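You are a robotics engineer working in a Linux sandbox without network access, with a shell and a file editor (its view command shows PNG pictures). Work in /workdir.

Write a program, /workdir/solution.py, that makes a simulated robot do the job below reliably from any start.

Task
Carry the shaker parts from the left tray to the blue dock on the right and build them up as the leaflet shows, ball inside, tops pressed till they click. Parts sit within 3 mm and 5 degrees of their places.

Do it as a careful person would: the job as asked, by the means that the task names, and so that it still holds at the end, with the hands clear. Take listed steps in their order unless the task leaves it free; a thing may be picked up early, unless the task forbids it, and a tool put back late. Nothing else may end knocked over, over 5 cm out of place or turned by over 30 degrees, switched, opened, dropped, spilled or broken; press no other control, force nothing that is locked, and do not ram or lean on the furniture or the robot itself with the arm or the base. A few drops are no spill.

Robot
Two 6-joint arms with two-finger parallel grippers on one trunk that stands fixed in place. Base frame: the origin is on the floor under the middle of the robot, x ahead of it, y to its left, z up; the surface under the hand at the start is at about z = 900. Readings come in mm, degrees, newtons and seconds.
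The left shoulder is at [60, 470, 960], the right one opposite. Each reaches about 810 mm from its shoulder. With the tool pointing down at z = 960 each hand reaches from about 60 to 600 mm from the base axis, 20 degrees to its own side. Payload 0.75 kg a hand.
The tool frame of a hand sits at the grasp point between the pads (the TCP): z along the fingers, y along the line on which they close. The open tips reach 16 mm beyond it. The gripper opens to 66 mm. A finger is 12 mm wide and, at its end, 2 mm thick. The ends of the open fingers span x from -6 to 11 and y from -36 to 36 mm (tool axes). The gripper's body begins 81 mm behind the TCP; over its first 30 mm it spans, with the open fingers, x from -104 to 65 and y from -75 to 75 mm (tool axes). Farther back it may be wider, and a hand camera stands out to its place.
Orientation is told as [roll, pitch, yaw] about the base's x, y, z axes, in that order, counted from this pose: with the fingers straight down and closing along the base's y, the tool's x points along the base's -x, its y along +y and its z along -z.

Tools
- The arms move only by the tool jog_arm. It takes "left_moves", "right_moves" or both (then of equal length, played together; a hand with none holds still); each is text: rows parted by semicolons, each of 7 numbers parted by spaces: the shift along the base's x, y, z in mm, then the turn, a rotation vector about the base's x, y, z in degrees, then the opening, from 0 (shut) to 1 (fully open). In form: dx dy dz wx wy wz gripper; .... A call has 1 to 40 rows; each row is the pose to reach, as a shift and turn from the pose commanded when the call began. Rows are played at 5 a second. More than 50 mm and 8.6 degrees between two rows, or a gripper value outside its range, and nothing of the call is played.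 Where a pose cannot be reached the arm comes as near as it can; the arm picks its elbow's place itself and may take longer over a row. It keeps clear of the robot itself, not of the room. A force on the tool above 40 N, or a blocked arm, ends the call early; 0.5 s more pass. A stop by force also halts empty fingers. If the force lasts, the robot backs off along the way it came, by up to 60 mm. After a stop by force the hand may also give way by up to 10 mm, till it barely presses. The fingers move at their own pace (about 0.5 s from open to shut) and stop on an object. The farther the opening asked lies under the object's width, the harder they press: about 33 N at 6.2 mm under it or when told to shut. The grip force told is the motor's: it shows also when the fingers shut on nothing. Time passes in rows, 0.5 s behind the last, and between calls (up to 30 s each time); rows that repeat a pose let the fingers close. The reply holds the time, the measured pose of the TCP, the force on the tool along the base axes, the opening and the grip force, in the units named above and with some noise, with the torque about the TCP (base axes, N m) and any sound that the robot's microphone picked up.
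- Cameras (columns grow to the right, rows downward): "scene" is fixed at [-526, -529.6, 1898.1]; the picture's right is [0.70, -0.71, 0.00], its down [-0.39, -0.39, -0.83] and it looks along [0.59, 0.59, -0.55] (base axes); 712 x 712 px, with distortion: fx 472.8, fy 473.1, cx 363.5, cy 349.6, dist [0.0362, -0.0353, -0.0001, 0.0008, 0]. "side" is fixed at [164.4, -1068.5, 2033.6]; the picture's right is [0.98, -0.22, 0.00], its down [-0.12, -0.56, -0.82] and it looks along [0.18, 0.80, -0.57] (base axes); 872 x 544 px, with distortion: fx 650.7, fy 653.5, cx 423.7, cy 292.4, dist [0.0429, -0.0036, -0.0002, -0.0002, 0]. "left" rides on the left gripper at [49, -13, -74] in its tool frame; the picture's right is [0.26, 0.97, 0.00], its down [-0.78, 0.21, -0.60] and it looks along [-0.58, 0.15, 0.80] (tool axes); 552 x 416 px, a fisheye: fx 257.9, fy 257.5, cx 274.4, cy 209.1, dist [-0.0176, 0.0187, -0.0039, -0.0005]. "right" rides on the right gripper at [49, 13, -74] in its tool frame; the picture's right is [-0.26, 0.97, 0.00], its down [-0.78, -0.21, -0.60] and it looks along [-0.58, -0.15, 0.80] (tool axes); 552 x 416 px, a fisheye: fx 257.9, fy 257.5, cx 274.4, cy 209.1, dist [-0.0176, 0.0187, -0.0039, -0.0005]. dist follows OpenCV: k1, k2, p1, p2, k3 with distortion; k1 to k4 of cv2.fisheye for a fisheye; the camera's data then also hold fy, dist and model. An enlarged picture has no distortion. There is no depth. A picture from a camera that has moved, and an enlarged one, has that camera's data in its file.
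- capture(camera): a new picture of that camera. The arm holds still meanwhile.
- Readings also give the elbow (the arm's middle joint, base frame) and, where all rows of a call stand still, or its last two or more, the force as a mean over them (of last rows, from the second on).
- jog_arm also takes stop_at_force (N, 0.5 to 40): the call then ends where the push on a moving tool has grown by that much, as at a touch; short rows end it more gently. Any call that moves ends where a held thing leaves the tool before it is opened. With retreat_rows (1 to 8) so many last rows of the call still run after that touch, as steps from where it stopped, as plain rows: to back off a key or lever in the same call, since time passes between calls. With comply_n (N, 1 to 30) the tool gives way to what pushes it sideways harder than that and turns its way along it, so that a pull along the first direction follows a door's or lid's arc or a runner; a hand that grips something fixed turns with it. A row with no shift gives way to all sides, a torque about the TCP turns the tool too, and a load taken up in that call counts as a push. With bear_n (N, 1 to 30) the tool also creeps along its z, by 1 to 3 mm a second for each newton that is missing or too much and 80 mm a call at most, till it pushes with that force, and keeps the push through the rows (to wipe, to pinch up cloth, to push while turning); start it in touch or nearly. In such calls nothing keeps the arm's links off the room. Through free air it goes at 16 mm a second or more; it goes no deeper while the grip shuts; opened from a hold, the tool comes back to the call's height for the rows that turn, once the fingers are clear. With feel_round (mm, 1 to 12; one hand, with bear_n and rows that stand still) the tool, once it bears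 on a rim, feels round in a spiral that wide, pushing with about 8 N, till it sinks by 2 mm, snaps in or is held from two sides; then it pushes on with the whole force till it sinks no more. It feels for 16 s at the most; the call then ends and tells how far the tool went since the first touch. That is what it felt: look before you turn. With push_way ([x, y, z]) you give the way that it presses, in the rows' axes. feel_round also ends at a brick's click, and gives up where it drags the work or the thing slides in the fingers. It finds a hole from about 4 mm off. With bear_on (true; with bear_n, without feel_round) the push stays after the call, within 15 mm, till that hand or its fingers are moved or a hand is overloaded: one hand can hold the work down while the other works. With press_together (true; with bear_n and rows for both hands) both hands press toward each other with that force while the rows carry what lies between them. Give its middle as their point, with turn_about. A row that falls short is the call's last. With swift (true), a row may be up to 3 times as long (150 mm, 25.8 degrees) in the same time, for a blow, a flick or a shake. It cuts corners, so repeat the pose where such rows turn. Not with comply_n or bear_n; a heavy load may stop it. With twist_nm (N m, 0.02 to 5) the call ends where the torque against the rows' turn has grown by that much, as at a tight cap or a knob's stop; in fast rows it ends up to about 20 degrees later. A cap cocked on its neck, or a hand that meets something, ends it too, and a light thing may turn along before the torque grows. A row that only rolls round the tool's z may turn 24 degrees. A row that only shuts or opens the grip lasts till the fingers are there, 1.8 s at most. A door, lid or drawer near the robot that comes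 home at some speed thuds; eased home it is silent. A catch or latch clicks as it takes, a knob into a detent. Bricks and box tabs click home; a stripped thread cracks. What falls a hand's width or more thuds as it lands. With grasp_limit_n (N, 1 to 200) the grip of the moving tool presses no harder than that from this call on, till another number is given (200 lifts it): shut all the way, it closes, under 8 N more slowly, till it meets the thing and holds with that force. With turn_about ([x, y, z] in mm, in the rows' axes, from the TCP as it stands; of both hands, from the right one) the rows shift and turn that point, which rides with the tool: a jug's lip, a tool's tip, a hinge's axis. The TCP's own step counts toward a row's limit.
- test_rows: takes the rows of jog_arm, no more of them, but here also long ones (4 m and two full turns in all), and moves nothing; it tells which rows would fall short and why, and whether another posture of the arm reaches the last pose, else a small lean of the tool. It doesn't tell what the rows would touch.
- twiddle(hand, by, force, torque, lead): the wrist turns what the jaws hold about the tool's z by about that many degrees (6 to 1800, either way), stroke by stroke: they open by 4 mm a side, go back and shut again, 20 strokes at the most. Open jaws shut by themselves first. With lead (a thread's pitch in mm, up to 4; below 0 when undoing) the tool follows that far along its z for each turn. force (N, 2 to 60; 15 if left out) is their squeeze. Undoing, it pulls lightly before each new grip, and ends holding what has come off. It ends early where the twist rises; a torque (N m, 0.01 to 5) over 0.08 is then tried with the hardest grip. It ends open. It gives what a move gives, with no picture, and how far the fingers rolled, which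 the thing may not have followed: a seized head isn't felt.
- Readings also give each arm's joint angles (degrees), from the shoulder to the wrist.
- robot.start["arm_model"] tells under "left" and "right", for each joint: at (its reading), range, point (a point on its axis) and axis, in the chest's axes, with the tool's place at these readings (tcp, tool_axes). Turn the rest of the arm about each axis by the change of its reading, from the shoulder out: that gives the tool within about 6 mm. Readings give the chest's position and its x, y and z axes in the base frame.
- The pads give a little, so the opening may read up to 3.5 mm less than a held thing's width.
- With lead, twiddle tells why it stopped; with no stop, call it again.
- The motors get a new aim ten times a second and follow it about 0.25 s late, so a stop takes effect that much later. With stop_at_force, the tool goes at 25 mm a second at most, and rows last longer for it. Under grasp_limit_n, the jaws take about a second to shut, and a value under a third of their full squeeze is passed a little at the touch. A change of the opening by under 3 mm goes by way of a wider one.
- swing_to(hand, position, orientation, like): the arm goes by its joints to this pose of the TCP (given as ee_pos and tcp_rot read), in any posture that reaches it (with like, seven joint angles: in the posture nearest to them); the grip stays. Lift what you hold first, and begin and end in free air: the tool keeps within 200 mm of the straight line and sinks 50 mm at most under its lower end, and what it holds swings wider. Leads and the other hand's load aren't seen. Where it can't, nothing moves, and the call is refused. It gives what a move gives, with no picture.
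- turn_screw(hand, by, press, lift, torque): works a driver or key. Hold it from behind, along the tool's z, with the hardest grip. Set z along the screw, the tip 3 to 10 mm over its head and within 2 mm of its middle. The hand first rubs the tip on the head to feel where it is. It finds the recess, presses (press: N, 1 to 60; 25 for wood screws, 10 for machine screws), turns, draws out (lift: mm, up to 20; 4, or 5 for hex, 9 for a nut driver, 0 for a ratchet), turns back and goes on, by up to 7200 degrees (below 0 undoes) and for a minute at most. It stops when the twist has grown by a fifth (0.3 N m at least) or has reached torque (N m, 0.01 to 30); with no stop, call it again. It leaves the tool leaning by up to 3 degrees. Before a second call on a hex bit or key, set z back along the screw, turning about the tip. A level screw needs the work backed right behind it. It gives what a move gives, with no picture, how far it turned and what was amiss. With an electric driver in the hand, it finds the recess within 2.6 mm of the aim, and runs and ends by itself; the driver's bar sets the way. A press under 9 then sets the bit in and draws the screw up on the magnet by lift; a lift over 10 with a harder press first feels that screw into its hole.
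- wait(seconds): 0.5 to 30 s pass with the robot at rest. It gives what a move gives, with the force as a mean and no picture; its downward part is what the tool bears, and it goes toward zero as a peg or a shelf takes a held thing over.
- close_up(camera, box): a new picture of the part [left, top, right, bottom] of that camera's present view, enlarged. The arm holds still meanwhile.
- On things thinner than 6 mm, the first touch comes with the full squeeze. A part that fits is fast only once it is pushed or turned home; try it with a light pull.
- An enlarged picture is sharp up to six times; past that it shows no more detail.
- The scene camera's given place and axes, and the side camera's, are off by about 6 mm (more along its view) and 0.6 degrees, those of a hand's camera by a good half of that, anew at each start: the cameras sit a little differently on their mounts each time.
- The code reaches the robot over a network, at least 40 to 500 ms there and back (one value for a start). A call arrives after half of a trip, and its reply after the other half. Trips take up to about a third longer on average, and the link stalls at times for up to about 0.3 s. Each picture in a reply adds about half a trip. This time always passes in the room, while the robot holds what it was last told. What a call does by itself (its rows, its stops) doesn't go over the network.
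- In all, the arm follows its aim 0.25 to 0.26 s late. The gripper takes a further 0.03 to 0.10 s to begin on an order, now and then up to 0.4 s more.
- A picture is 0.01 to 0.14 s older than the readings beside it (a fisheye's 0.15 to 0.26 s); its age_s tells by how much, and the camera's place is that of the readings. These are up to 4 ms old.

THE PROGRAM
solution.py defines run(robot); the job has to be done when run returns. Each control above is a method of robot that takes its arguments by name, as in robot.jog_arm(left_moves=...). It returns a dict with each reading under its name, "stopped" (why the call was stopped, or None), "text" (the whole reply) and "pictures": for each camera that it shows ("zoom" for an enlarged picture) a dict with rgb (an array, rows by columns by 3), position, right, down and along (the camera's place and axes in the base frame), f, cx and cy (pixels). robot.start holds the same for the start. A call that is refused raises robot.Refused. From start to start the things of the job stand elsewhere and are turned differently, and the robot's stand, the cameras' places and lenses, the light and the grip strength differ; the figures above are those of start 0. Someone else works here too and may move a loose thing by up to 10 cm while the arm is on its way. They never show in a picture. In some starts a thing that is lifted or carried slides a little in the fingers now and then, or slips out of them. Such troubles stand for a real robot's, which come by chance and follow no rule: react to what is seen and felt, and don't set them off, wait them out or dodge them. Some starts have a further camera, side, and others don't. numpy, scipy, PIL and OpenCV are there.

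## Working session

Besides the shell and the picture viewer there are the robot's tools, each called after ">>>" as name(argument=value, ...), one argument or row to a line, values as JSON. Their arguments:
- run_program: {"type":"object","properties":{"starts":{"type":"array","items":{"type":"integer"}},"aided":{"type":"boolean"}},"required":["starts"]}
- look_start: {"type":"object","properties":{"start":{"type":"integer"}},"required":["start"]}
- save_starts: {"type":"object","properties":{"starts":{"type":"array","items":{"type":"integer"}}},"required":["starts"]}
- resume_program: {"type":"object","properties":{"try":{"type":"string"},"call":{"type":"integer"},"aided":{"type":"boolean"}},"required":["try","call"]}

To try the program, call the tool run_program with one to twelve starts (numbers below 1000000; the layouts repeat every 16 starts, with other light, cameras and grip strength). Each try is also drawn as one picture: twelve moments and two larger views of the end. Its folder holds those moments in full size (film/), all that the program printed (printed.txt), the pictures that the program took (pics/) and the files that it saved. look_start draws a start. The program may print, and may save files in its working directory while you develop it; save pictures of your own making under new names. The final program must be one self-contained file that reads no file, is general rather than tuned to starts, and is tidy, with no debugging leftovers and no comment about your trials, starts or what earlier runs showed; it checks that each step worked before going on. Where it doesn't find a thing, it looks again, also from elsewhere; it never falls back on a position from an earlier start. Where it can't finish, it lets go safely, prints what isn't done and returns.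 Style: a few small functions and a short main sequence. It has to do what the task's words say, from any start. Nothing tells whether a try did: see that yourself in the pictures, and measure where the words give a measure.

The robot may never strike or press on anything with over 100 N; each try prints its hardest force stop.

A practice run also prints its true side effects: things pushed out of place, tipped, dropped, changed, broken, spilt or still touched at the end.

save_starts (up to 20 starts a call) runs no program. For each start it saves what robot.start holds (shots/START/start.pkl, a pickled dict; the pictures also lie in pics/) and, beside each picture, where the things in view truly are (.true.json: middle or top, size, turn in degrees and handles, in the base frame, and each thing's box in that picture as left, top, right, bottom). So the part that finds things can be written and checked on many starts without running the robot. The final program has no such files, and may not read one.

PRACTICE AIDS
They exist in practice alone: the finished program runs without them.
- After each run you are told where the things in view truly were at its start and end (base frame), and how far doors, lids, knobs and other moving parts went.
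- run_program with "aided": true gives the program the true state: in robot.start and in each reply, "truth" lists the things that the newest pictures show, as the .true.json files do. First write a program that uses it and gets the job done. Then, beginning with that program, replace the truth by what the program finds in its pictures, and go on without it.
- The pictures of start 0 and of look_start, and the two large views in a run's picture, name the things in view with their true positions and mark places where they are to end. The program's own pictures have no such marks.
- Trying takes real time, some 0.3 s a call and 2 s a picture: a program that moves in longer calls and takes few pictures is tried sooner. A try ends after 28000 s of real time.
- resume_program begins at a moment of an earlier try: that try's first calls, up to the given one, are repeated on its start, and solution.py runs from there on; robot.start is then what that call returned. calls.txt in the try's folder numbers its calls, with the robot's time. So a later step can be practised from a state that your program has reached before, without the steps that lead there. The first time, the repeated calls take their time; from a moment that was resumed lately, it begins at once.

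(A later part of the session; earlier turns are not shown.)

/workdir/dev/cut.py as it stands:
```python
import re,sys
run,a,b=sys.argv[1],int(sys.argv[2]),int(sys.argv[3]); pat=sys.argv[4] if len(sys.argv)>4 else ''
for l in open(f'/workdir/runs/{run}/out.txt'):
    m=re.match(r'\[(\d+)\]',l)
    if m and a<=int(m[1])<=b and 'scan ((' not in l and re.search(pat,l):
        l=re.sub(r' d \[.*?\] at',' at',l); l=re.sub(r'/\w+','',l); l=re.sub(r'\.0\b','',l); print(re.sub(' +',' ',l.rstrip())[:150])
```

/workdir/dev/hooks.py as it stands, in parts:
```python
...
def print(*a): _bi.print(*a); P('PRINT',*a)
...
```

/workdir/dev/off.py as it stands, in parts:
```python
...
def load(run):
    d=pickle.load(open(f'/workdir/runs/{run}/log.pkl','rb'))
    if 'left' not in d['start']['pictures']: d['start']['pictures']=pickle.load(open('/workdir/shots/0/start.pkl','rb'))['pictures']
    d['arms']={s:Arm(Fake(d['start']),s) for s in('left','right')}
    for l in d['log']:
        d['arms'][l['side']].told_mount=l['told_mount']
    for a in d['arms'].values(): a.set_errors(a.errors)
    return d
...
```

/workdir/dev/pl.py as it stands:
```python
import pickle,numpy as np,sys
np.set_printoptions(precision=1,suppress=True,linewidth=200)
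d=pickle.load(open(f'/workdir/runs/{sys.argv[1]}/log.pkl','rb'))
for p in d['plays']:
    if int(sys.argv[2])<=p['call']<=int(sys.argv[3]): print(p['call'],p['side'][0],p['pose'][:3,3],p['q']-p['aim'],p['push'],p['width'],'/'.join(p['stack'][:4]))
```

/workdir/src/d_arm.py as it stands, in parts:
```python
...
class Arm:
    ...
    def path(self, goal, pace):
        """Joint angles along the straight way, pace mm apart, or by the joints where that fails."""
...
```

>>> run_program(
  starts=[4807,4808,4809,4810,4811,4813,4814,6400,6401,6402,6403,6404],
  aided=true,
)

```text
start 4807: the program ran to its end; ended at 980 s after 684 calls; force stops 0; side effects: none; picture: runs/033_start4807/film.png
truly, at the start (base frame, mm): shaker tin middle [442.0, 134.0, 957.0], turned 178.0 degrees; chilling ball middle [566.0, 285.0, 916.0], turned -116.0 degrees; copper jigger middle [379.0, 320.0, 939.0], turned -178.0 degrees; strainer top middle [355.0, 150.0, 930.0], turned -91.0 degrees; shaker cap middle [532.0, 179.0, 911.0], turned 161.0 degrees; drying tray middle [392.0, 240.0, 906.0], turned -91.0 degrees; plastic cup middle [400.0, 460.0, 944.0], turned -90.0 degrees; plastic cup middle [510.0, 460.0, 944.0], turned 10.0 degrees; plastic cup middle [360.0, 560.0, 944.0], turned 60.0 degrees; plastic cup middle [470.0, 550.0, 944.0], turned -40.0 degrees; lane two send button middle [621.0, 152.0, 902.0], slid to -0.0 (shut 0.0, open 2.0); lane three send button middle [607.0, -80.0, 902.0], slid to -0.0 (shut 0.0, open 2.0); lane one send button middle [650.0, 386.0, 902.0], slid to -0.0 (shut 0.0, open 2.0); shaker dock middle [420.0, -420.0, 920.0], turned -90.0 degrees
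truly, at the end (base frame, mm): shaker tin middle [421.0, -387.0, 969.0], turned 111.0 degrees; chilling ball middle [419.0, -383.0, 936.0], turned 159.0 degrees; copper jigger middle [419.0, -465.0, 951.0], turned 179.0 degrees; strainer top middle [421.0, -387.0, 1039.0], turned -153.0 degrees; shaker cap middle [421.0, -387.0, 1062.0], turned 82.0 degrees; plastic cup middle [400.0, 460.0, 944.0], turned -90.0 degrees; plastic cup middle [360.0, 560.0, 944.0], turned 60.0 degrees; shaker dock middle [420.0, -420.0, 920.0], turned -90.0 degrees; plastic cup middle [470.0, 550.0, 944.0], turned -40.0 degrees; plastic cup middle [510.0, 460.0, 944.0], turned 10.0 degrees; drying tray middle [392.0, 240.0, 906.0], turned -91.0 degrees; tall glass middle [400.0, 690.0, 975.0], turned -90.0 degrees; lid middle [580.0, 700.0, 1129.0], turned -70.0 degrees
truly, parts that move: lane two send button slides from 0 (shut) to 2 (open) mm: -0 at the start, -0 to -0 on the way, -0 at the end; lane three send button slides from 0 (shut) to 2 (open) mm: -0 at the start, -0 to -0 on the way, -0 at the end; lane one send button slides from 0 (shut) to 2 (open) mm: -0 at the start, -0 to -0 on the way, -0 at the end; lane four send button slides from 0 (shut) to 2 (open) mm: -0 at the start, -0 to -0 on the way, -0 at the end; lane five send button slides from 0 (shut) to 2 (open) mm: -0 at the start, -0 to -0 on the way, -0 at the end; lane six send button slides from 0 (shut) to 2 (open) mm: -0 at the start, -0 to -0 on the way, -0 at the end
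The shaker is built.

start 4808: the program ran to its end; ended at 1058 s after 698 calls; force stops 0; side effects: none; picture: runs/033_start4808/film.png
truly, at the start (base frame, mm): shaker tin middle [522.0, 101.0, 953.0], turned 84.0 degrees; chilling ball middle [429.0, 315.0, 920.0], turned 92.0 degrees; copper jigger middle [384.0, 204.0, 939.0], turned 165.0 degrees; strainer top middle [307.0, 154.0, 930.0], turned -96.0 degrees; shaker cap middle [514.0, 290.0, 911.0], turned 132.0 degrees; drying tray middle [352.0, 239.0, 906.0], turned -96.0 degrees; shaker dock middle [370.0, -370.0, 920.0], turned -90.0 degrees; plastic cup middle [350.0, 510.0, 944.0], turned -90.0 degrees; plastic cup middle [460.0, 510.0, 944.0], turned 10.0 degrees; lane two send button middle [571.0, 202.0, 902.0], slid to -0.0 (shut 0.0, open 2.0); lane five send button middle [579.0, -494.0, 902.0], slid to -0.0 (shut 0.0, open 2.0); plastic cup middle [310.0, 610.0, 944.0], turned 60.0 degrees; plastic cup middle [420.0, 600.0, 944.0], turned -40.0 degrees; lane one send button middle [600.0, 437.0, 902.0], slid to -0.0 (shut 0.0, open 2.0); sponge middle [320.0, -810.0, 916.0]; lane four send button middle [561.0, -261.0, 902.0], slid to -0.0 (shut 0.0, open 2.0)
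truly, at the end (base frame, mm): shaker tin middle [371.0, -337.0, 969.0], turned 22.0 degrees; chilling ball middle [370.0, -338.0, 936.0], turned -6.0 degrees; copper jigger middle [370.0, -415.0, 951.0], turned 165.0 degrees; strainer top middle [371.0, -337.0, 1039.0], turned -148.0 degrees; shaker cap middle [371.0, -337.0, 1062.0], turned 62.0 degrees; plastic cup middle [350.0, 510.0, 944.0], turned -90.0 degrees; shaker dock middle [370.0, -370.0, 920.0], turned -90.0 degrees; plastic cup middle [310.0, 610.0, 944.0], turned 60.0 degrees; plastic cup middle [460.0, 510.0, 944.0], turned 10.0 degrees; plastic cup middle [420.0, 600.0, 944.0], turned -40.0 degrees; drying tray middle [352.0, 239.0, 906.0], turned -96.0 degrees; tall glass middle [350.0, 740.0, 975.0], turned -90.0 degrees; lid middle [530.0, 750.0, 1129.0], turned -70.0 degrees
truly, parts that move: lane two send button slides from 0 (shut) to 2 (open) mm: -0 at the start, -0 to -0 on the way, -0 at the end; lane five send button slides from 0 (shut) to 2 (open) mm: -0 at the start, -0 to -0 on the way, -0 at the end; lane one send button slides from 0 (shut) to 2 (open) mm: -0 at the start, -0 to -0 on the way, -0 at the end; lane four send button slides from 0 (shut) to 2 (open) mm: -0 at the start, -0 to -0 on the way, -0 at the end; lane three send button slides from 0 (shut) to 2 (open) mm: -0 at the start, -0 to -0 on the way, -0 at the end; lane six send button slides from 0 (shut) to 2 (open) mm: -0 at the start, -0 to -0 on the way, -0 at the end
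The shaker is built.

start 4809: the program ran to its end; ended at 1322 s after 802 calls; force stops 0; side effects: none; picture: runs/033_start4809/film.png
truly, at the start (base frame, mm): shaker tin middle [543.0, 366.0, 953.0], turned 15.0 degrees; chilling ball middle [444.0, 314.0, 921.0], turned -93.0 degrees; copper jigger middle [410.0, 173.0, 939.0], turned 179.0 degrees; strainer top middle [331.0, 205.0, 930.0], turned 93.0 degrees; shaker cap middle [422.0, 89.0, 911.0], turned -171.0 degrees; drying tray middle [394.0, 272.0, 906.0], turned -93.0 degrees; shaker dock middle [420.0, -370.0, 920.0], turned -90.0 degrees; plastic cup middle [400.0, 510.0, 944.0], turned -90.0 degrees; plastic cup middle [510.0, 510.0, 944.0], turned 10.0 degrees; lane two send button middle [621.0, 202.0, 902.0], slid to -0.0 (shut 0.0, open 2.0); plastic cup middle [360.0, 610.0, 944.0], turned 60.0 degrees; plastic cup middle [470.0, 600.0, 944.0], turned -40.0 degrees; lane five send button middle [629.0, -494.0, 902.0], slid to -0.0 (shut 0.0, open 2.0); sponge middle [370.0, -810.0, 916.0]; lane one send button middle [650.0, 437.0, 902.0], slid to -0.0 (shut 0.0, open 2.0); lane three send button middle [607.0, -30.0, 902.0], slid to -0.0 (shut 0.0, open 2.0)
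truly, at the end (base frame, mm): shaker tin middle [420.0, -337.0, 969.0], turned -81.0 degrees; chilling ball middle [419.0, -338.0, 936.0], turned -178.0 degrees; copper jigger middle [419.0, -414.0, 951.0], turned 15.0 degrees; strainer top middle [420.0, -337.0, 1039.0], turned 42.0 degrees; shaker cap middle [420.0, -337.0, 1062.0], turned 121.0 degrees; plastic cup middle [400.0, 510.0, 944.0], turned -90.0 degrees; plastic cup middle [360.0, 610.0, 944.0], turned 60.0 degrees; shaker dock middle [420.0, -370.0, 920.0], turned -90.0 degrees; drying tray middle [394.0, 272.0, 906.0], turned -93.0 degrees; plastic cup middle [510.0, 510.0, 944.0], turned 10.0 degrees; plastic cup middle [470.0, 600.0, 944.0], turned -40.0 degrees; tall glass middle [400.0, 740.0, 975.0], turned -90.0 degrees
truly, parts that move: lane two send button slides from 0 (shut) to 2 (open) mm: -0 at the start, -0 to -0 on the way, -0 at the end; lane five send button slides from 0 (shut) to 2 (open) mm: -0 at the start, -0 to -0 on the way, -0 at the end; lane one send button slides from 0 (shut) to 2 (open) mm: -0 at the start, -0 to -0 on the way, -0 at the end; lane three send button slides from 0 (shut) to 2 (open) mm: -0 at the start, -0 to -0 on the way, -0 at the end; lane four send button slides from 0 (shut) to 2 (open) mm: -0 at the start, -0 to -0 on the way, -0 at the end; lane six send button slides from 0 (shut) to 2 (open) mm: -0 at the start, -0 to -0 on the way, -0 at the end; shaker lid turns from 0 (shut) to 100 (open) degrees: 100 at the start, 100 to 100 on the way, 100 at the end
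Mishap: the right arm was stopped: stopped in row 11 (right hand): the held thing left the tool; the commanded pose is now the measured one.
The shaker is built.

start 4810: the program ran to its end; ended at 1044 s after 731 calls; force stops 0; side effects: none; picture: runs/033_start4810/film.png
truly, at the start (base frame, mm): shaker tin middle [475.0, 257.0, 957.0], turned -111.0 degrees; chilling ball middle [574.0, 243.0, 920.0], turned 158.0 degrees; copper jigger middle [553.0, 13.0, 935.0], turned 98.0 degrees; strainer top middle [418.0, 80.0, 930.0], turned -111.0 degrees; shaker cap middle [513.0, 143.0, 915.0], turned -161.0 degrees; drying tray middle [483.0, 152.0, 906.0], turned -111.0 degrees; plastic cup middle [450.0, 410.0, 944.0], turned -90.0 degrees; plastic cup middle [560.0, 410.0, 944.0], turned 10.0 degrees; plastic cup middle [410.0, 510.0, 944.0], turned 60.0 degrees; plastic cup middle [520.0, 500.0, 944.0], turned -40.0 degrees; lane two send button middle [671.0, 102.0, 902.0], slid to -0.0 (shut 0.0, open 2.0); lane three send button middle [657.0, -130.0, 902.0], slid to -0.0 (shut 0.0, open 2.0)
truly, at the end (base frame, mm): shaker tin middle [471.0, -438.0, 969.0], turned -169.0 degrees; chilling ball middle [470.0, -438.0, 936.0], turned 163.0 degrees; copper jigger middle [471.0, -516.0, 951.0], turned 132.0 degrees; strainer top middle [471.0, -438.0, 1039.0], turned -147.0 degrees; shaker cap middle [471.0, -438.0, 1062.0], turned 129.0 degrees; plastic cup middle [410.0, 510.0, 944.0], turned 60.0 degrees; plastic cup middle [450.0, 410.0, 944.0], turned -90.0 degrees; shaker dock middle [470.0, -470.0, 920.0], turned -90.0 degrees; tall glass middle [450.0, 640.0, 975.0], turned -90.0 degrees; plastic cup middle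 [520.0, 500.0, 944.0], turned -40.0 degrees; plastic cup middle [560.0, 410.0, 944.0], turned 10.0 degrees; lid middle [630.0, 650.0, 1129.0], turned -70.0 degrees
truly, parts that move: lane two send button slides from 0 (shut) to 2 (open) mm: -0 at the start, -0 to -0 on the way, -0 at the end; lane three send button slides from 0 (shut) to 2 (open) mm: -0 at the start, -0 to -0 on the way, -0 at the end; lane four send button slides from 0 (shut) to 2 (open) mm: -0 at the start, -0 to -0 on the way, -0 at the end; lane five send button slides from 0 (shut) to 2 (open) mm: -0 at the start, -0 to -0 on the way, -0 at the end; lane six send button slides from 0 (shut) to 2 (open) mm: -0 at the start, -0 to -0 on the way, -0 at the end; lane one send button slides from 0 (shut) to 2 (open) mm: -0 at the start, -0 to -0 on the way, -0 at the end
Mishap: the cap does not show where it was expected.
The shaker is built.

start 4811: the program ran to its end; ended at 988 s after 653 calls; force stops 0; side effects: none; picture: runs/033_start4811/film.png
truly, at the start (base frame, mm): shaker tin middle [324.0, 387.0, 957.0], turned 34.0 degrees; chilling ball middle [524.0, 407.0, 916.0], turned -58.0 degrees; copper jigger middle [319.0, 70.0, 935.0], turned -126.0 degrees; strainer top middle [313.0, 270.0, 930.0], turned 103.0 degrees; shaker cap middle [418.0, 314.0, 915.0], turned -22.0 degrees; drying tray middle [346.0, 341.0, 906.0], turned -90.0 degrees; shaker dock middle [370.0, -320.0, 920.0], turned -90.0 degrees; plastic cup middle [350.0, 560.0, 944.0], turned -90.0 degrees; plastic cup middle [460.0, 560.0, 944.0], turned 10.0 degrees; lane two send button middle [571.0, 252.0, 902.0], slid to -0.0 (shut 0.0, open 2.0); sponge middle [320.0,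 -760.0, 916.0]; lane five send button middle [579.0, -444.0, 902.0], slid to -0.0 (shut 0.0, open 2.0); plastic cup middle [310.0, 660.0, 944.0], turned 60.0 degrees; plastic cup middle [420.0, 650.0, 944.0], turned -40.0 degrees; lane one send button middle [600.0, 487.0, 902.0], slid to -0.0 (shut 0.0, open 2.0); lane four send button middle [561.0, -211.0, 902.0], slid to -0.0 (shut 0.0, open 2.0)
truly, at the end (base frame, mm): shaker tin middle [371.0, -287.0, 969.0], turned -41.0 degrees; chilling ball middle [372.0, -287.0, 936.0], turned -144.0 degrees; copper jigger middle [370.0, -365.0, 951.0], turned -104.0 degrees; strainer top middle [371.0, -287.0, 1039.0], turned 39.0 degrees; shaker cap middle [371.0, -287.0, 1062.0], turned -62.0 degrees; plastic cup middle [350.0, 560.0, 944.0], turned -90.0 degrees; drying tray middle [346.0, 341.0, 906.0], turned -90.0 degrees; shaker dock middle [370.0, -320.0, 920.0], turned -90.0 degrees; plastic cup middle [310.0, 660.0, 944.0], turned 60.0 degrees; plastic cup middle [460.0, 560.0, 944.0], turned 10.0 degrees; plastic cup middle [420.0, 650.0, 944.0], turned -40.0 degrees; sponge middle [320.0, -760.0, 916.0]
truly, parts that move: lane two send button slides from 0 (shut) to 2 (open) mm: -0 at the start, -0 to -0 on the way, -0 at the end; lane five send button slides from 0 (shut) to 2 (open) mm: -0 at the start, -0 to -0 on the way, -0 at the end; lane one send button slides from 0 (shut) to 2 (open) mm: -0 at the start, -0 to -0 on the way, -0 at the end; lane four send button slides from 0 (shut) to 2 (open) mm: -0 at the start, -0 to -0 on the way, -0 at the end; lane three send button slides from 0 (shut) to 2 (open) mm: -0 at the start, -0 to -0 on the way, -0 at the end; lane six send button slides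 from 0 (shut) to 2 (open) mm: -0 at the start, -0 to -0 on the way, -0 at the end; shaker lid turns from 0 (shut) to 100 (open) degrees: 100 at the start, 100 to 100 on the way, 100 at the end
The shaker is built.

start 4813: the program ran to its end; ended at 1092 s after 723 calls; force stops 0; side effects: none; picture: runs/033_start4813/film.png
truly, at the start (base frame, mm): shaker tin middle [519.0, 508.0, 953.0], turned 141.0 degrees; chilling ball middle [344.0, 567.0, 916.0], turned 13.0 degrees; copper jigger middle [362.0, 400.0, 939.0], turned -82.0 degrees; strainer top middle [380.0, 249.0, 930.0], turned -70.0 degrees; shaker cap middle [361.0, 338.0, 915.0], turned -59.0 degrees; plastic cup middle [350.0, 611.0, 944.0], turned -90.0 degrees; drying tray middle [383.0, 346.0, 906.0], turned -70.0 degrees; plastic cup middle [460.0, 610.0, 944.0], turned 10.0 degrees; shaker dock middle [370.0, -270.0, 920.0], turned -90.0 degrees; plastic cup middle [310.0, 710.0, 944.0], turned 60.0 degrees; sponge middle [320.0, -710.0, 916.0]; plastic cup middle [420.0, 700.0, 944.0], turned -40.0 degrees; lane five send button middle [579.0, -394.0, 902.0], slid to -0.0 (shut 0.0, open 2.0); lane one send button middle [600.0, 537.0, 902.0], slid to -0.0 (shut 0.0, open 2.0); lane two send button middle [571.0, 302.0, 902.0], slid to -0.0 (shut 0.0, open 2.0); jigger middle [550.0, 730.0, 944.0], turned -90.0 degrees
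truly, at the end (base frame, mm): shaker tin middle [371.0, -237.0, 969.0], turned 61.0 degrees; chilling ball middle [372.0, -236.0, 936.0], turned -151.0 degrees; copper jigger middle [369.0, -315.0, 951.0], turned -97.0 degrees; strainer top middle [371.0, -237.0, 1039.0], turned -113.0 degrees; shaker cap middle [371.0, -237.0, 1062.0], turned -71.0 degrees; plastic cup middle [351.0, 613.0, 944.0], turned -88.0 degrees; drying tray middle [383.0, 346.0, 906.0], turned -70.0 degrees; shaker dock middle [370.0, -270.0, 920.0], turned -90.0 degrees; plastic cup middle [460.0, 610.0, 944.0], turned 10.0 degrees; plastic cup middle [310.0, 710.0, 944.0], turned 60.0 degrees; sponge middle [320.0, -710.0, 916.0]; plastic cup middle [420.0, 700.0, 944.0], turned -40.0 degrees
truly, parts that move: lane five send button slides from 0 (shut) to 2 (open) mm: -0 at the start, -0 to -0 on the way, -0 at the end; lane one send button slides from 0 (shut) to 2 (open) mm: -0 at the start, -0 to -0 on the way, -0 at the end; lane two send button slides from 0 (shut) to 2 (open) mm: -0 at the start, -0 to -0 on the way, -0 at the end; lane six send button slides from 0 (shut) to 2 (open) mm: -0 at the start, -0 to -0 on the way, -0 at the end; lane four send button slides from 0 (shut) to 2 (open) mm: -0 at the start, -0 to -0 on the way, -0 at the end; lane three send button slides from 0 (shut) to 2 (open) mm: -0 at the start, -0 to -0 on the way, -0 at the end; shaker lid turns from 0 (shut) to 100 (open) degrees: 100 at the start, 100 to 100 on the way, 100 at the end
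The shaker is built.

start 4814: the program ran to its end; ended at 1085 s after 685 calls; force stops 0; side effects: none; picture: runs/033_start4814/film.png
truly, at the start (base frame, mm): shaker tin middle [386.0, 380.0, 957.0], turned -172.0 degrees; chilling ball middle [554.0, 337.0, 916.0], turned -53.0 degrees; copper jigger middle [472.0, 89.0, 935.0], turned -81.0 degrees; strainer top middle [382.0, 235.0, 930.0], turned -104.0 degrees; shaker cap middle [541.0, 183.0, 911.0], turned -36.0 degrees; drying tray middle [403.0, 289.0, 906.0], turned -90.0 degrees; shaker dock middle [420.0, -370.0, 920.0], turned -90.0 degrees; plastic cup middle [400.0, 510.0, 944.0], turned -90.0 degrees; lane two send button middle [621.0, 202.0, 902.0], slid to -0.0 (shut 0.0, open 2.0); lane five send button middle [629.0, -494.0, 902.0], slid to -0.0 (shut 0.0, open 2.0); plastic cup middle [510.0, 510.0, 944.0], turned 10.0 degrees; sponge middle [370.0, -810.0, 916.0]; plastic cup middle [360.0, 610.0, 944.0], turned 60.0 degrees
truly, at the end (base frame, mm): shaker tin middle [421.0, -338.0, 969.0], turned 107.0 degrees; chilling ball middle [421.0, -338.0, 936.0], turned -132.0 degrees; copper jigger middle [419.0, -414.0, 951.0], turned -69.0 degrees; strainer top middle [421.0, -338.0, 1039.0], turned -165.0 degrees; shaker cap middle [421.0, -338.0, 1062.0], turned -106.0 degrees; plastic cup middle [400.0, 510.0, 944.0], turned -90.0 degrees; shaker dock middle [420.0, -370.0, 920.0], turned -90.0 degrees; plastic cup middle [360.0, 610.0, 944.0], turned 60.0 degrees; drying tray middle [403.0, 289.0, 906.0], turned -90.0 degrees; plastic cup middle [510.0, 510.0, 944.0], turned 10.0 degrees; plastic cup middle [470.0, 600.0, 944.0], turned -40.0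 degrees; tall glass middle [400.0, 740.0, 975.0], turned -90.0 degrees
truly, parts that move: lane two send button slides from 0 (shut) to 2 (open) mm: -0 at the start, -0 to -0 on the way, -0 at the end; lane five send button slides from 0 (shut) to 2 (open) mm: -0 at the start, -0 to -0 on the way, -0 at the end; lane four send button slides from 0 (shut) to 2 (open) mm: -0 at the start, -0 to -0 on the way, -0 at the end; lane three send button slides from 0 (shut) to 2 (open) mm: -0 at the start, -0 to -0 on the way, -0 at the end; lane six send button slides from 0 (shut) to 2 (open) mm: -0 at the start, -0 to -0 on the way, -0 at the end; lane one send button slides from 0 (shut) to 2 (open) mm: -0 at the start, -0 to -0 on the way, -0 at the end
The shaker is built.

start 6400: the program ran to its end; ended at 934 s after 682 calls; force stops 0; side effects: none; picture: runs/033_start6400/film.png
truly, at the start (base frame, mm): shaker tin middle [351.0, 403.0, 957.0], turned -86.0 degrees; chilling ball middle [452.0, 402.0, 920.0], turned -67.0 degrees; copper jigger middle [394.0, 336.0, 939.0], turned 103.0 degrees; strainer top middle [365.0, 209.0, 930.0], turned -6.0 degrees; shaker cap middle [574.0, 373.0, 911.0], turned 25.0 degrees; plastic cup middle [400.0, 510.0, 944.0], turned -90.0 degrees; drying tray middle [402.0, 311.0, 906.0], turned -86.0 degrees; plastic cup middle [510.0, 510.0, 944.0], turned 10.0 degrees; plastic cup middle [360.0, 610.0, 944.0], turned 60.0 degrees; shaker dock middle [420.0, -370.0, 920.0], turned -90.0 degrees; plastic cup middle [470.0, 600.0, 944.0], turned -40.0 degrees; lane one send button middle [650.0, 437.0, 902.0], slid to -0.0 (shut 0.0, open 2.0); tall glass middle [400.0, 740.0, 975.0], turned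 -90.0 degrees; jigger middle [600.0, 630.0, 944.0], turned -90.0 degrees; lane two send button middle [621.0, 202.0, 902.0], slid to -0.0 (shut 0.0, open 2.0); lid middle [580.0, 750.0, 1129.0], turned -70.0 degrees
truly, at the end (base frame, mm): shaker tin middle [421.0, -337.0, 969.0], turned -179.0 degrees; chilling ball middle [420.0, -338.0, 936.0], turned -153.0 degrees; copper jigger middle [419.0, -414.0, 951.0], turned 104.0 degrees; strainer top middle [421.0, -337.0, 1039.0], turned -62.0 degrees; shaker cap middle [421.0, -337.0, 1062.0], turned -60.0 degrees; plastic cup middle [400.0, 510.0, 944.0], turned -90.0 degrees; plastic cup middle [360.0, 610.0, 944.0], turned 60.0 degrees; shaker dock middle [420.0, -370.0, 920.0], turned -90.0 degrees; drying tray middle [402.0, 311.0, 906.0], turned -86.0 degrees; plastic cup middle [510.0, 510.0, 944.0], turned 10.0 degrees; plastic cup middle [470.0, 600.0, 944.0], turned -40.0 degrees; tall glass middle [400.0, 740.0, 975.0], turned -90.0 degrees
truly, parts that move: lane one send button slides from 0 (shut) to 2 (open) mm: -0 at the start, -0 to -0 on the way, -0 at the end; lane two send button slides from 0 (shut) to 2 (open) mm: -0 at the start, -0 to -0 on the way, -0 at the end; lane five send button slides from 0 (shut) to 2 (open) mm: -0 at the start, -0 to -0 on the way, -0 at the end; lane four send button slides from 0 (shut) to 2 (open) mm: -0 at the start, -0 to -0 on the way, -0 at the end; lane three send button slides from 0 (shut) to 2 (open) mm: -0 at the start, -0 to -0 on the way, -0 at the end; lane six send button slides from 0 (shut) to 2 (open) mm: -0 at the start, -0 to -0 on the way, -0 at the end; shaker lid turns from 0 (shut) to 100 (open) degrees: 100 at the start, 100 to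 100 on the way, 100 at the end
The shaker is built.

start 6401: the program ran to its end; ended at 1243 s after 901 calls; force stops 0; side effects: none; picture: runs/033_start6401/film.png
truly, at the start (base frame, mm): shaker tin middle [588.0, 390.0, 953.0], turned 57.0 degrees; chilling ball middle [487.0, 454.0, 920.0], turned 18.0 degrees; copper jigger middle [537.0, 42.0, 935.0], turned 157.0 degrees; strainer top middle [447.0, 254.0, 930.0], turned -135.0 degrees; shaker cap middle [376.0, 454.0, 915.0], turned 140.0 degrees; drying tray middle [447.0, 341.0, 906.0], turned -90.0 degrees; shaker dock middle [470.0, -320.0, 920.0], turned -90.0 degrees; plastic cup middle [450.0, 560.0, 944.0], turned -90.0 degrees; sponge middle [420.0, -760.0, 916.0]; plastic cup middle [560.0, 560.0, 944.0], turned 10.0 degrees; lane two send button middle [671.0, 252.0, 902.0], slid to -0.0 (shut 0.0, open 2.0)
truly, at the end (base frame, mm): shaker tin middle [471.0, -288.0, 969.0], turned -22.0 degrees; chilling ball middle [472.0, -289.0, 936.0], turned -155.0 degrees; copper jigger middle [471.0, -364.0, 951.0], turned -131.0 degrees; strainer top middle [471.0, -288.0, 1039.0], turned 157.0 degrees; shaker cap middle [471.0, -288.0, 1062.0], turned -104.0 degrees; plastic cup middle [450.0, 560.0, 944.0], turned -90.0 degrees; drying tray middle [447.0, 341.0, 906.0], turned -90.0 degrees; shaker dock middle [470.0, -320.0, 920.0], turned -90.0 degrees; plastic cup middle [410.0, 660.0, 944.0], turned 60.0 degrees; plastic cup middle [560.0, 560.0, 944.0], turned 10.0 degrees; plastic cup middle [520.0, 650.0, 944.0], turned -40.0 degrees
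truly, parts that move: lane two send button slides from 0 (shut) to 2 (open) mm: -0 at the start, -0 to -0 on the way, -0 at the end; lane four send button slides from 0 (shut) to 2 (open) mm: -0 at the start, -0 to -0 on the way, -0 at the end; lane five send button slides from 0 (shut) to 2 (open) mm: -0 at the start, -0 to -0 on the way, -0 at the end; lane three send button slides from 0 (shut) to 2 (open) mm: -0 at the start, -0 to -0 on the way, -0 at the end; lane six send button slides from 0 (shut) to 2 (open) mm: -0 at the start, -0 to -0 on the way, -0 at the end; lane one send button slides from 0 (shut) to 2 (open) mm: -0 at the start, -0 to -0 on the way, -0 at the end; shaker lid turns from 0 (shut) to 100 (open) degrees: 100 at the start, 100 to 100 on the way, 100 at the end
Mishap: the tin does not show where it was expected.
Mishap: the tin is not in the right hand.
Mishap: the right arm was stopped: stopped in row 1 (right hand): the held thing left the tool; the commanded pose is now the measured one.
Mishap: the strainer is not in the right hand.
Mishap: the right arm was stopped: stopped in row 1 (right hand): the held thing left the tool; the commanded pose is now the measured one.
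Mishap: the right arm was stopped: stopped in row 10 (right hand): the held thing left the tool; the commanded pose is now the measured one.
The shaker is built.

start 6402: the program ran to its end; ended at 1078 s after 793 calls; force stops 0; side effects: none; picture: runs/033_start6402/film.png
truly, at the start (base frame, mm): shaker tin middle [421.0, 320.0, 957.0], turned -156.0 degrees; chilling ball middle [514.0, 359.0, 916.0], turned 33.0 degrees; copper jigger middle [301.0, 334.0, 939.0], turned 41.0 degrees; strainer top middle [407.0, 167.0, 926.0], turned 40.0 degrees; shaker cap middle [240.0, 415.0, 911.0], turned -57.0 degrees; drying tray middle [355.0, 385.0, 906.0], turned -90.0 degrees; plastic cup middle [350.0, 610.0, 944.0], turned -90.0 degrees; shaker dock middle [370.0, -270.0, 920.0], turned -90.0 degrees; lane two send button middle [571.0, 302.0, 902.0], slid to -0.0 (shut 0.0, open 2.0); sponge middle [320.0, -710.0, 916.0]; plastic cup middle [460.0, 610.0, 944.0], turned 10.0 degrees; lane five send button middle [579.0, -394.0, 902.0], slid to -0.0 (shut 0.0, open 2.0); lane one send button middle [600.0, 537.0, 902.0], slid to -0.0 (shut 0.0, open 2.0); plastic cup middle [310.0, 710.0, 944.0], turned 60.0 degrees; lane three send button middle [557.0, 70.0, 902.0], slid to -0.0 (shut 0.0, open 2.0); plastic cup middle [420.0, 700.0, 944.0], turned -40.0 degrees
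truly, at the end (base frame, mm): shaker tin middle [371.0, -237.0, 969.0], turned 142.0 degrees; chilling ball middle [369.0, -237.0, 936.0], turned -37.0 degrees; copper jigger middle [369.0, -315.0, 951.0], turned 165.0 degrees; strainer top middle [371.0, -237.0, 1039.0], turned 14.0 degrees; shaker cap middle [371.0, -237.0, 1062.0], turned -133.0 degrees; drying tray middle [355.0, 385.0, 906.0], turned -90.0 degrees; plastic cup middle [350.0, 610.0, 944.0], turned -90.0 degrees; shaker dock middle [370.0, -270.0, 920.0], turned -90.0 degrees; plastic cup middle [460.0, 610.0, 944.0], turned 10.0 degrees; plastic cup middle [310.0, 710.0, 944.0], turned 60.0 degrees; sponge middle [320.0, -710.0, 916.0]; plastic cup middle [420.0, 700.0, 944.0], turned -40.0 degrees; lane five send button middle [579.0, -394.0, 902.0], slid to -0.0 (shut 0.0, open 2.0)
truly, parts that move: lane two send button slides from 0 (shut) to 2 (open) mm: -0 at the start, -0 to -0 on the way, -0 at the end; lane five send button slides from 0 (shut) to 2 (open) mm: -0 at the start, -0 to -0 on the way, -0 at the end; lane one send button slides from 0 (shut) to 2 (open) mm: -0 at the start, -0 to -0 on the way, -0 at the end; lane three send button slides from 0 (shut) to 2 (open) mm: -0 at the start, -0 to -0 on the way, -0 at the end; lane six send button slides from 0 (shut) to 2 (open) mm: -0 at the start, -0 to -0 on the way, -0 at the end; lane four send button slides from 0 (shut) to 2 (open) mm: -0 at the start, -0 to -0 on the way, -0 at the end
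Mishap: the strainer is not in the left hand.
Mishap: the left arm was stopped: stopped in row 1 (left hand): the held thing left the tool; the commanded pose is now the measured one.
Mishap: the strainer does not show where it was expected.
Mishap: the left arm was stopped: stopped in row 11 (left hand): the held thing left the tool; the commanded pose is now the measured one.
The shaker is built.

start 6403: the program ran to its end; ended at 904 s after 581 calls; force stops 0; side effects: none; picture: runs/033_start6403/film.png
truly, at the start (base frame, mm): shaker tin middle [252.0, 371.0, 953.0], turned -40.0 degrees; chilling ball middle [361.0, 292.0, 920.0], turned -59.0 degrees; copper jigger middle [431.0, -8.0, 935.0], turned 92.0 degrees; strainer top middle [288.0, 87.0, 930.0], turned -110.0 degrees; shaker cap middle [362.0, 66.0, 915.0], turned -100.0 degrees; drying tray middle [341.0, 177.0, 906.0], turned -89.0 degrees; plastic cup middle [350.0, 410.0, 944.0], turned -90.0 degrees; plastic cup middle [460.0, 410.0, 944.0], turned 10.0 degrees; lane three send button middle [557.0, -130.0, 902.0], slid to -0.0 (shut 0.0, open 2.0); plastic cup middle [310.0, 510.0, 944.0], turned 60.0 degrees; plastic cup middle [420.0, 500.0, 944.0], turned -40.0 degrees; lane two send button middle [571.0, 102.0, 902.0], slid to -0.0 (shut 0.0, open 2.0); lane one send button middle [600.0, 336.0, 902.0], slid to -0.0 (shut 0.0, open 2.0)
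truly, at the end (base frame, mm): shaker tin middle [371.0, -438.0, 969.0], turned 168.0 degrees; chilling ball middle [371.0, -438.0, 936.0], turned 92.0 degrees; copper jigger middle [370.0, -515.0, 951.0], turned 80.0 degrees; strainer top middle [371.0, -438.0, 1039.0], turned -170.0 degrees; shaker cap middle [371.0, -438.0, 1062.0], turned 176.0 degrees; plastic cup middle [310.0, 510.0, 944.0], turned 60.0 degrees; plastic cup middle [350.0, 410.0, 944.0], turned -90.0 degrees; shaker dock middle [370.0, -470.0, 920.0], turned -90.0 degrees; plastic cup middle [420.0, 500.0, 944.0], turned -40.0 degrees; tall glass middle [350.0, 640.0, 975.0], turned -90.0 degrees; plastic cup middle [460.0, 410.0, 944.0], turned 10.0 degrees; lid middle [530.0, 650.0, 1129.0], turned -70.0 degrees; drying tray middle [341.0, 177.0, 906.0], turned -89.0 degrees; orange juice bottle middle [530.0, 650.0, 1016.0], turned -70.0 degrees; jigger middle [550.0, 530.0, 944.0], turned -90.0 degrees; lane four send button middle [561.0, -362.0, 902.0], slid to -0.0 (shut 0.0, open 2.0)
truly, parts that move: lane three send button slides from 0 (shut) to 2 (open) mm: -0 at the start, -0 to -0 on the way, -0 at the end; lane two send button slides from 0 (shut) to 2 (open) mm: -0 at the start, -0 to -0 on the way, -0 at the end; lane one send button slides from 0 (shut) to 2 (open) mm: -0 at the start, -0 to -0 on the way, -0 at the end; lane four send button slides from 0 (shut) to 2 (open) mm: -0 at the start, -0 to -0 on the way, -0 at the end; lane five send button slides from 0 (shut) to 2 (open) mm: -0 at the start, -0 to -0 on the way, -0 at the end; lane six send button slides from 0 (shut) to 2 (open) mm: -0 at the start, -0 to -0 on the way, -0 at the end
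The shaker is built.

start 6404: the program ran to its end; ended at 971 s after 681 calls; force stops 0; side effects: none; picture: runs/033_start6404/film.png
truly, at the start (base frame, mm): shaker tin middle [360.0, 380.0, 957.0], turned -90.0 degrees; chilling ball middle [456.0, 403.0, 920.0], turned -147.0 degrees; copper jigger middle [534.0, 162.0, 935.0], turned -84.0 degrees; strainer top middle [372.0, 227.0, 930.0], turned 91.0 degrees; shaker cap middle [285.0, 202.0, 911.0], turned 43.0 degrees; drying tray middle [405.0, 285.0, 906.0], turned -90.0 degrees; shaker dock middle [420.0, -370.0, 920.0], turned -90.0 degrees; plastic cup middle [400.0, 510.0, 944.0], turned -90.0 degrees; plastic cup middle [510.0, 510.0, 944.0], turned 10.0 degrees; plastic cup middle [360.0, 610.0, 944.0], turned 60.0 degrees; plastic cup middle [470.0, 600.0, 944.0], turned -40.0 degrees; lane five send button middle [629.0, -494.0, 902.0], slid to -0.0 (shut 0.0, open 2.0); sponge middle [370.0, -810.0, 916.0]; lane two send button middle [621.0, 202.0, 902.0], slid to -0.0 (shut 0.0, open 2.0)
truly, at the end (base frame, mm): shaker tin middle [420.0, -337.0, 969.0], turned -172.0 degrees; chilling ball middle [420.0, -337.0, 936.0], turned 118.0 degrees; copper jigger middle [421.0, -414.0, 951.0], turned -78.0 degrees; strainer top middle [420.0, -337.0, 1039.0], turned 31.0 degrees; shaker cap middle [420.0, -337.0, 1062.0], turned -53.0 degrees; plastic cup middle [400.0, 510.0, 944.0], turned -90.0 degrees; plastic cup middle [360.0, 610.0, 944.0], turned 60.0 degrees; shaker dock middle [420.0, -370.0, 920.0], turned -90.0 degrees; drying tray middle [405.0, 285.0, 906.0], turned -90.0 degrees; plastic cup middle [510.0, 510.0, 944.0], turned 10.0 degrees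; plastic cup middle [470.0, 600.0, 944.0], turned -40.0 degrees; tall glass middle [400.0, 740.0, 975.0], turned -90.0 degrees
truly, parts that move: lane five send button slides from 0 (shut) to 2 (open) mm: -0 at the start, -0 to -0 on the way, -0 at the end; lane two send button slides from 0 (shut) to 2 (open) mm: -0 at the start, -0 to -0 on the way, -0 at the end; lane four send button slides from 0 (shut) to 2 (open) mm: -0 at the start, -0 to -0 on the way, -0 at the end; lane three send button slides from 0 (shut) to 2 (open) mm: -0 at the start, -0 to -0 on the way, -0 at the end; lane six send button slides from 0 (shut) to 2 (open) mm: -0 at the start, -0 to -0 on the way, -0 at the end; lane one send button slides from 0 (shut) to 2 (open) mm: -0 at the start, -0 to -0 on the way, -0 at the end
The shaker is built.
```

```bash
cd /workdir; cat > dev/ball5.py <<'E'
"""changes of the ball's true place, with the picture that shows them"""
import pickle,sys,os,re,numpy as np
for run in sorted(os.listdir('runs')):
    if not re.match(sys.argv[1],run) or not os.path.exists(f'runs/{run}/log.pkl'): continue
    d=pickle.load(open(f'runs/{run}/log.pkl','rb')); row=[]; dock=None; last=None
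    for l in d['log']:
        for t in l['truth'] or []:
            if t['name']=='shaker dock': dock=np.array(t['centre'][:2])+(0,32)
        b=[t for t in l['truth'] or [] if t['name']=='chilling ball']
        if b and dock is not None and abs(b[0]['centre'][:2]-dock).max()<10 and b[0]['centre'][2]<940:
            now='%d,%d t%d'%(*(b[0]['centre'][:2]-dock),b[0]['tilt'])
            if now!=last: row.append(f"[{l['call']} {l['items'][0][0][:3] if l.get('items') else ''}] {now}"); last=now
    print(run[9:],*row)
E
python dev/ball5.py 033; python dev/cut.py 033_start4807 325 600 | grep -v " l " | grep -v -E "plan|free_spot|placing" | cut -c1-150
```

```text
4807 [313 bal] -1,5 t14 [542 cap] -1,5 t15 [549 cap] -1,5 t14
4808 [326 bal] 1,1 t1 [429 str] -4,-2 t18 [436 str] 0,-1 t6 [459 str] 0,0 t6 [563 cap] 0,-1 t6 [593 cap] 0,0 t5
4809 [346 bal] -1,0 t0 [437 str] -1,0 t1 [472 str] -1,0 t2 [572 cap] -1,0 t1 [603 cap] -1,0 t2
4810 [344 bal] 1,0 t7 [468 str] 1,0 t8 [616 cap] 0,0 t9
4811 [334 bal] 0,1 t1 [426 str] 1,1 t3 [457 str] 1,1 t4 [554 cap] 2,1 t4 [562 cap] 2,1 t5
4813 [350 bal] 1,1 t99 [441 str] 2,2 t99 [474 str] 2,2 t98 [568 cap] 2,2 t99 [599 cap] 2,2 t100
4814 [325 bal] 1,0 t148 [549 cap] 2,0 t148 [580 cap] 1,0 t149
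6400 [317 bal] 1,0 t1 [573 cap] 0,0 t1
6401 [392 bal] 1,0 t3 [558 str] 2,-1 t6 [656 cap] 2,-1 t7
6402 [345 bal] 0,1 t2 [463 str] 0,1 t1 [496 str] 0,1 t2 [619 cap] -1,1 t4
6403 [345 bal] 1,0 t2 [484 cap] 1,0 t1
6404 [327 bal] 0,1 t1 [577 cap] 0,1 t0 [677 jig] 0,1 t1
[343] pick ('left', 'strainer', 'tilt 5 width 26.8')
[355] landed [ 0.63 -0.05 0.36] 12.6
[368] #85 r pick strainer 0.73 at [363.1 28. 925.9] lean 0.1 ([357, 27, 926], 0)
[373] #86 r pick strainer 0.77 at [362.7 27.9 925.9] lean 0.1 ([357, 27, 926], 0)
[378] #87 r pick strainer 0.82 at [362.6 27.6 926.2] lean 0.1 ([357, 27, 926], 0)
[382] #88 r check_hold strainer 0.89 [0.89, 0.89] at [360.3 27.1 959.4] lean 0.8 ([355, 27, 959], 0)
[382] pick ('right', 'strainer', 'tilt 15 width 26.7')
[385] #89 r aim_anew tin's mouth 0.81 at [ 432.3 -385.6 969.9] lean 0.8 ([421, -387, 969], 0)
[389] #90 r check_hold strainer 0.91 [0.91, 0.91] at [ 433.8 -387.7 1074.5] lean 0.4 ([422, -389, 1074], 1)
[405] landed [-0.04 -0.01 2.01] 3.2
[407] #91 r check_hold strainer 0.90 [0.9, 0.89] at [ 432.8 -385.4 1042.2] lean 0.4 ([421, -387, 1041], 1)
[414] #92 r seen_at_goal strainer 0.83 [0.83, 0.85] at [ 432.9 -385.2 1040.7] lean 0.7 ([421, -387, 1040], 0)
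[414] seen_at_goal ('strainer', True)
[427] landed [-0.56 -0.25 0.25] 9.9
[432] HEARD snap jog_arm ['play', 'nudge', 'press', 'tamp'] [4.2, 1.6, 16.7]
[436] tamp strainer
[440] #93 r seen_at_goal strainer 0.85 [0.85, 0.84] at [ 432.9 -385.9 1039.9] lean 0.5 ([421, -387, 1039], 0)
[440] seen_at_goal ('strainer', True)
[440] install ('strainer', 628.3)
[470] pick ('left', 'cap', 'tilt 5 width 32.4')
[485] landed [ 0.28 -0.97 0.93] 12.2
[497] #105 r pick cap 0.84 at [362.4 27.8 910.9] lean 0.1 ([357, 26, 911], 0)
[503] #106 r pick cap 0.85 at [362.6 27.5 910.5] lean 0 ([357, 26, 911], 0)
[509] #107 r pick cap 0.73 at [362.5 27.6 911. ] lean 0.1 ([357, 26, 911], 0)
[514] #108 r check_hold cap 0.95 [0.95, 0.96] at [362. 26.5 946.6] lean 0.3 ([356, 26, 946], 0)
[514] pick ('right', 'cap', 'tilt 10 width 32.8')
[519] #109 r aim_anew strainer 0.89 at [ 432.8 -385.7 1039.4] lean 0.1 ([421, -387, 1039], 0)
[522] #110 r check_hold cap 0.88 [0.88, 0.89] at [ 432.3 -386.1 1093.6] lean 1.6 ([421, -388, 1094], 0)
[540] landed [-0.41 0.21 1.95] 2.6
[542] #111 r check_hold cap 0.87 [0.87, 0.86] at [ 432.1 -385. 1064.7] lean 0.9 ([420, -386, 1065], 2)
[549] #112 r seen_at_goal cap 0.85 [0.85, 0.83] at [ 433.8 -385.3 1062.9] lean 0.4 ([421, -387, 1064], 0)
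[549] seen_at_goal ('cap', True)
[562] landed [-0.37 0.14 1.29] 9
[565] HEARD snap jog_arm ['play', 'nudge', 'press', 'tamp'] [5.6, 2, 13.6]
[569] tamp cap
[573] #113 r seen_at_goal cap 0.87 [0.87, 0.76] at [ 432.9 -385.8 1062.3] lean 0.4 ([421, -387, 1062], 0)
[573] seen_at_goal ('cap', True)
[573] install ('cap', 812.4)
```

```bash
cd /workdir && python dev/cut.py 033_start4807 270 315 | cut -c1-150; python dev/pl.py 033_start4807 292 313 | cut -c1-100; python dev/cut.py 033_start4808 400 440 | cut -c1-150; python dev/pl.py 033_start4808 412 433 | cut -c1-100
```

```text
[273] #67 r check_hold ball 0.96 at [360.3 27.7 949.4] lean 0.8 ([355, 27, 949], 4)
[273] pick ('right', 'ball', 'tilt 10 width 30.4')
[273] placing lean 0 tilt 10
[277] #68 r aim_anew tin's mouth 0.77 at [ 431.6 -385.9 970.1] lean 0.8 ([421, -387, 969], 0)
[280] #69 r check_hold ball 0.94 at [ 430.9 -386.2 1058.9] lean 0.2 ([419, -387, 1058], 4)
[295] landed [ 0.4 -0.16 8.7 ] 2.4
[297] #70 r check_hold ball 0.96 at [ 432.1 -386.1 1030.2] lean 0.3 ([420, -387, 1029], 4)
[299] #71 r aim_anew tin's mouth 0.84 at [ 431.6 -386. 969.9] lean 0.7 ([421, -387, 969], 0)
[305] landed [-0.35 -0.02 -0.09] 2.3
[313] #72 r seen_at_goal ball 1.00 at [ 431.5 -381.2 936.9] lean 0.7 ([419, -383, 936], 14)
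[313] seen_at_goal ('ball', True)
[313] install ('ball', 451.6)
292 r [ 433.5 -386.2 1046.1] [-0.8 -0.4 -0.4  0.8  0.7 -1. ] 2.6 30.4 nudge/land/put_in_ball/install
293 r [ 432.6 -386.4 1043.3] [-0.8 -0.4 -0.2  0.8  0.6 -1. ] 1.5 30.4 nudge/land/put_in_ball/install
294 r [ 433.1 -386.3 1043. ] [-0.8 -0.4 -0.3  0.8  0.7 -1. ] 3.2 30.4 nudge/land/put_in_ball/install
295 r [ 433.3 -386.1 1041.5] [-0.8 -0.4 -0.4  0.8  0.7 -1. ] 2.4 30.4 nudge/land/put_in_ball/install
300 r [ 432.9 -386.2 1039.2] [-0.8 -0.4 -0.2  0.8  0.6 -1. ] 2.3 30.4 nudge/land/put_in_ball/install
301 r [ 433.2 -386.1 1037.7] [-0.8 -0.4 -0.2  0.8  0.5 -1. ] 2.8 30.4 nudge/land/put_in_ball/install
302 r [ 433.  -385.8 1036.7] [-0.8 -0.4 -0.3  0.8  0.6 -1. ] 3.6 30.4 nudge/land/put_in_ball/install
303 r [ 432.3 -386.3 1034.8] [-0.8 -0.5 -0.1  0.7  0.6 -1. ] 2.8 30.4 nudge/land/put_in_ball/install
304 r [ 432.6 -385.8 1034. ] [-0.7 -0.4 -0.3  0.7  0.8 -0.9] 2.6 30.4 nudge/land/put_in_ball/install
305 r [ 432.6 -386.  1032.5] [-0.7 -0.5 -0.3  0.7  0.8 -0.9] 2.3 30.4 nudge/land/put_in_ball/install
306 r [ 433.1 -385.9 1031.8] [-0.8 -0.4 -0.2  0.8  0.6 -1. ] 2.3 30.4 nudge/centre/put_in_ball/insta
307 r [ 433.5 -386.  1031.4] [-0.8 -0.5 -0.   0.7  0.3 -1.1] 3.0 35.5 grip/put_in_ball/install/persi
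308 r [ 433.4 -385.9 1031.2] [-0.7 -0.4 -0.   0.7  0.4 -1. ] 2.7 20.4 grip/put_in_ball/install/persi
309 r [ 434.  -385.6 1079.5] [-0.8 -0.3  0.3  0.8  0.4 -0.8] -3.6 20.4 follow/move/put_in_ball/insta
310 r [ 446.7 -373.4 1113.6] [-0.7 -0.1  0.   0.5  0.2 -0.1] -5.1 20.4 follow/travel/approach/seen_a
311 r [ 447.1 -373.1 1113.3] [-0.7  0.1 -0.2  0.5  0.3 -0.2] -5.3 65.9 grip/approach/seen_at_goal/ve
[402] #91 r pick strainer 0.72 at [318. 26.8 927. ] lean 0.3 ([314, 27, 926], 0)
[406] #92 r check_hold strainer 0.87 [0.87, 0.88] at [316.1 27.7 962.1] lean 0.8 ([312, 28, 961], 0)
[406] pick ('right', 'strainer', 'tilt 10 width 26.9')
[406] placing lean 0 tilt 10
[410] #93 r aim_anew tin's mouth 0.72 at [ 373.6 -337.3 969.5] lean 0.6 ([371, -338, 969], 0)
[413] #94 r check_hold strainer 0.89 [0.89, 0.9] at [ 373.9 -338.6 1064.8] lean 0.3 ([371, -339, 1064], 0)
[427] landed [-0.76 -0.24 2.81] 3
[429] #95 r check_hold strainer 0.92 [0.92, 0.93] at [ 372.9 -338. 1042.6] lean 1.9 ([370, -338, 1042], 1)
[436] #96 r seen_at_goal strainer 0.86 [0.86, 0.83] at [ 374.7 -336.9 1040.3] lean 0.7 ([371, -338, 1040], 0)
[436] seen_at_goal ('strainer', True)
414 r [ 373.5 -337.2 1092.5] [-0.3  1.8 -0.2  0.2  0.5 -0.2] 2.3 26.8 follow/move/settle/bring_over
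415 r [ 373.6 -336.9 1092.3] [-0.3  1.8 -0.4  0.2  0.8 -0.2] 2.2 26.8 nudge/land/put_on/install
416 r [ 373.9 -336.7 1090.2] [-0.2  1.8 -0.3  0.2  0.7 -0.1] 3.0 26.8 nudge/land/put_on/install
417 r [ 374.2 -336.6 1089.8] [-0.2  1.8 -0.5  0.2  0.8 -0.1] 2.7 26.8 nudge/land/put_on/install
418 r [ 374.5 -336.6 1087.2] [-0.1  1.8 -0.2  0.1  0.5 -0.2] 2.8 26.8 nudge/land/put_on/install
419 r [ 373.9 -336.9 1085.3] [-0.   1.7 -0.1  0.1  0.5 -0.2] 3.2 26.8 nudge/land/put_on/install
420 r [ 374.8 -336.7 1085. ] [-0.   1.7 -0.3  0.1  0.4 -0.2] 2.2 26.8 nudge/land/put_on/install
421 r [ 374.4 -336.7 1083.5] [ 0.   1.7 -0.3  0.1  0.4 -0.1] 3.1 26.8 nudge/land/put_on/install
422 r [ 374.4 -336.6 1081.9] [ 0.1  1.7 -0.3  0.1  0.4 -0.1] 2.8 26.8 nudge/land/put_on/install
423 r [ 373.8 -337.1 1081.5] [ 0.1  1.4 -0.1  0.   0.2 -0.1] 4.3 26.8 nudge/land/put_on/install
424 r [ 374.3 -337.  1081.1] [ 0.1  1.4 -0.4  0.1  0.4 -0.2] 5.1 26.8 nudge/land/put_on/install
425 r [ 374.3 -337.  1079.4] [ 0.1  1.4 -0.3  0.1  0.3 -0.2] 2.7 26.8 nudge/land/put_on/install
426 r [ 373.8 -337.4 1077. ] [ 0.1  1.4 -0.1  0.   0.3 -0.2] 3.1 26.8 nudge/land/put_on/install
427 r [ 373.6 -337.4 1075.5] [ 0.1  1.4 -0.2  0.   0.5 -0.2] 3.0 26.8 nudge/land/put_on/install
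430 r [ 373.1 -337.4 1075.2] [ 0.   1.3  0.   0.2  0.4 -0.2] 0.9 42.2 grip/release/put_on/install
431 r [ 372.2 -337.7 1110.9] [-0.2  0.2  1.1  0.3 -0.4 -0.1] -4.2 42.2 follow/move/release/put_on
432 r [ 371.9 -336.8 1111.5] [ 0.   0.1  1.   0.1 -0.3  0. ] -2.6 66.1 grip/release/put_on/install
433 r [ 371.1 -337.4 1123.4] [-0.2 -0.1  1.1  0.1 -0.3 -0.1] -5.0 66.1 follow/move/travel/approach
```

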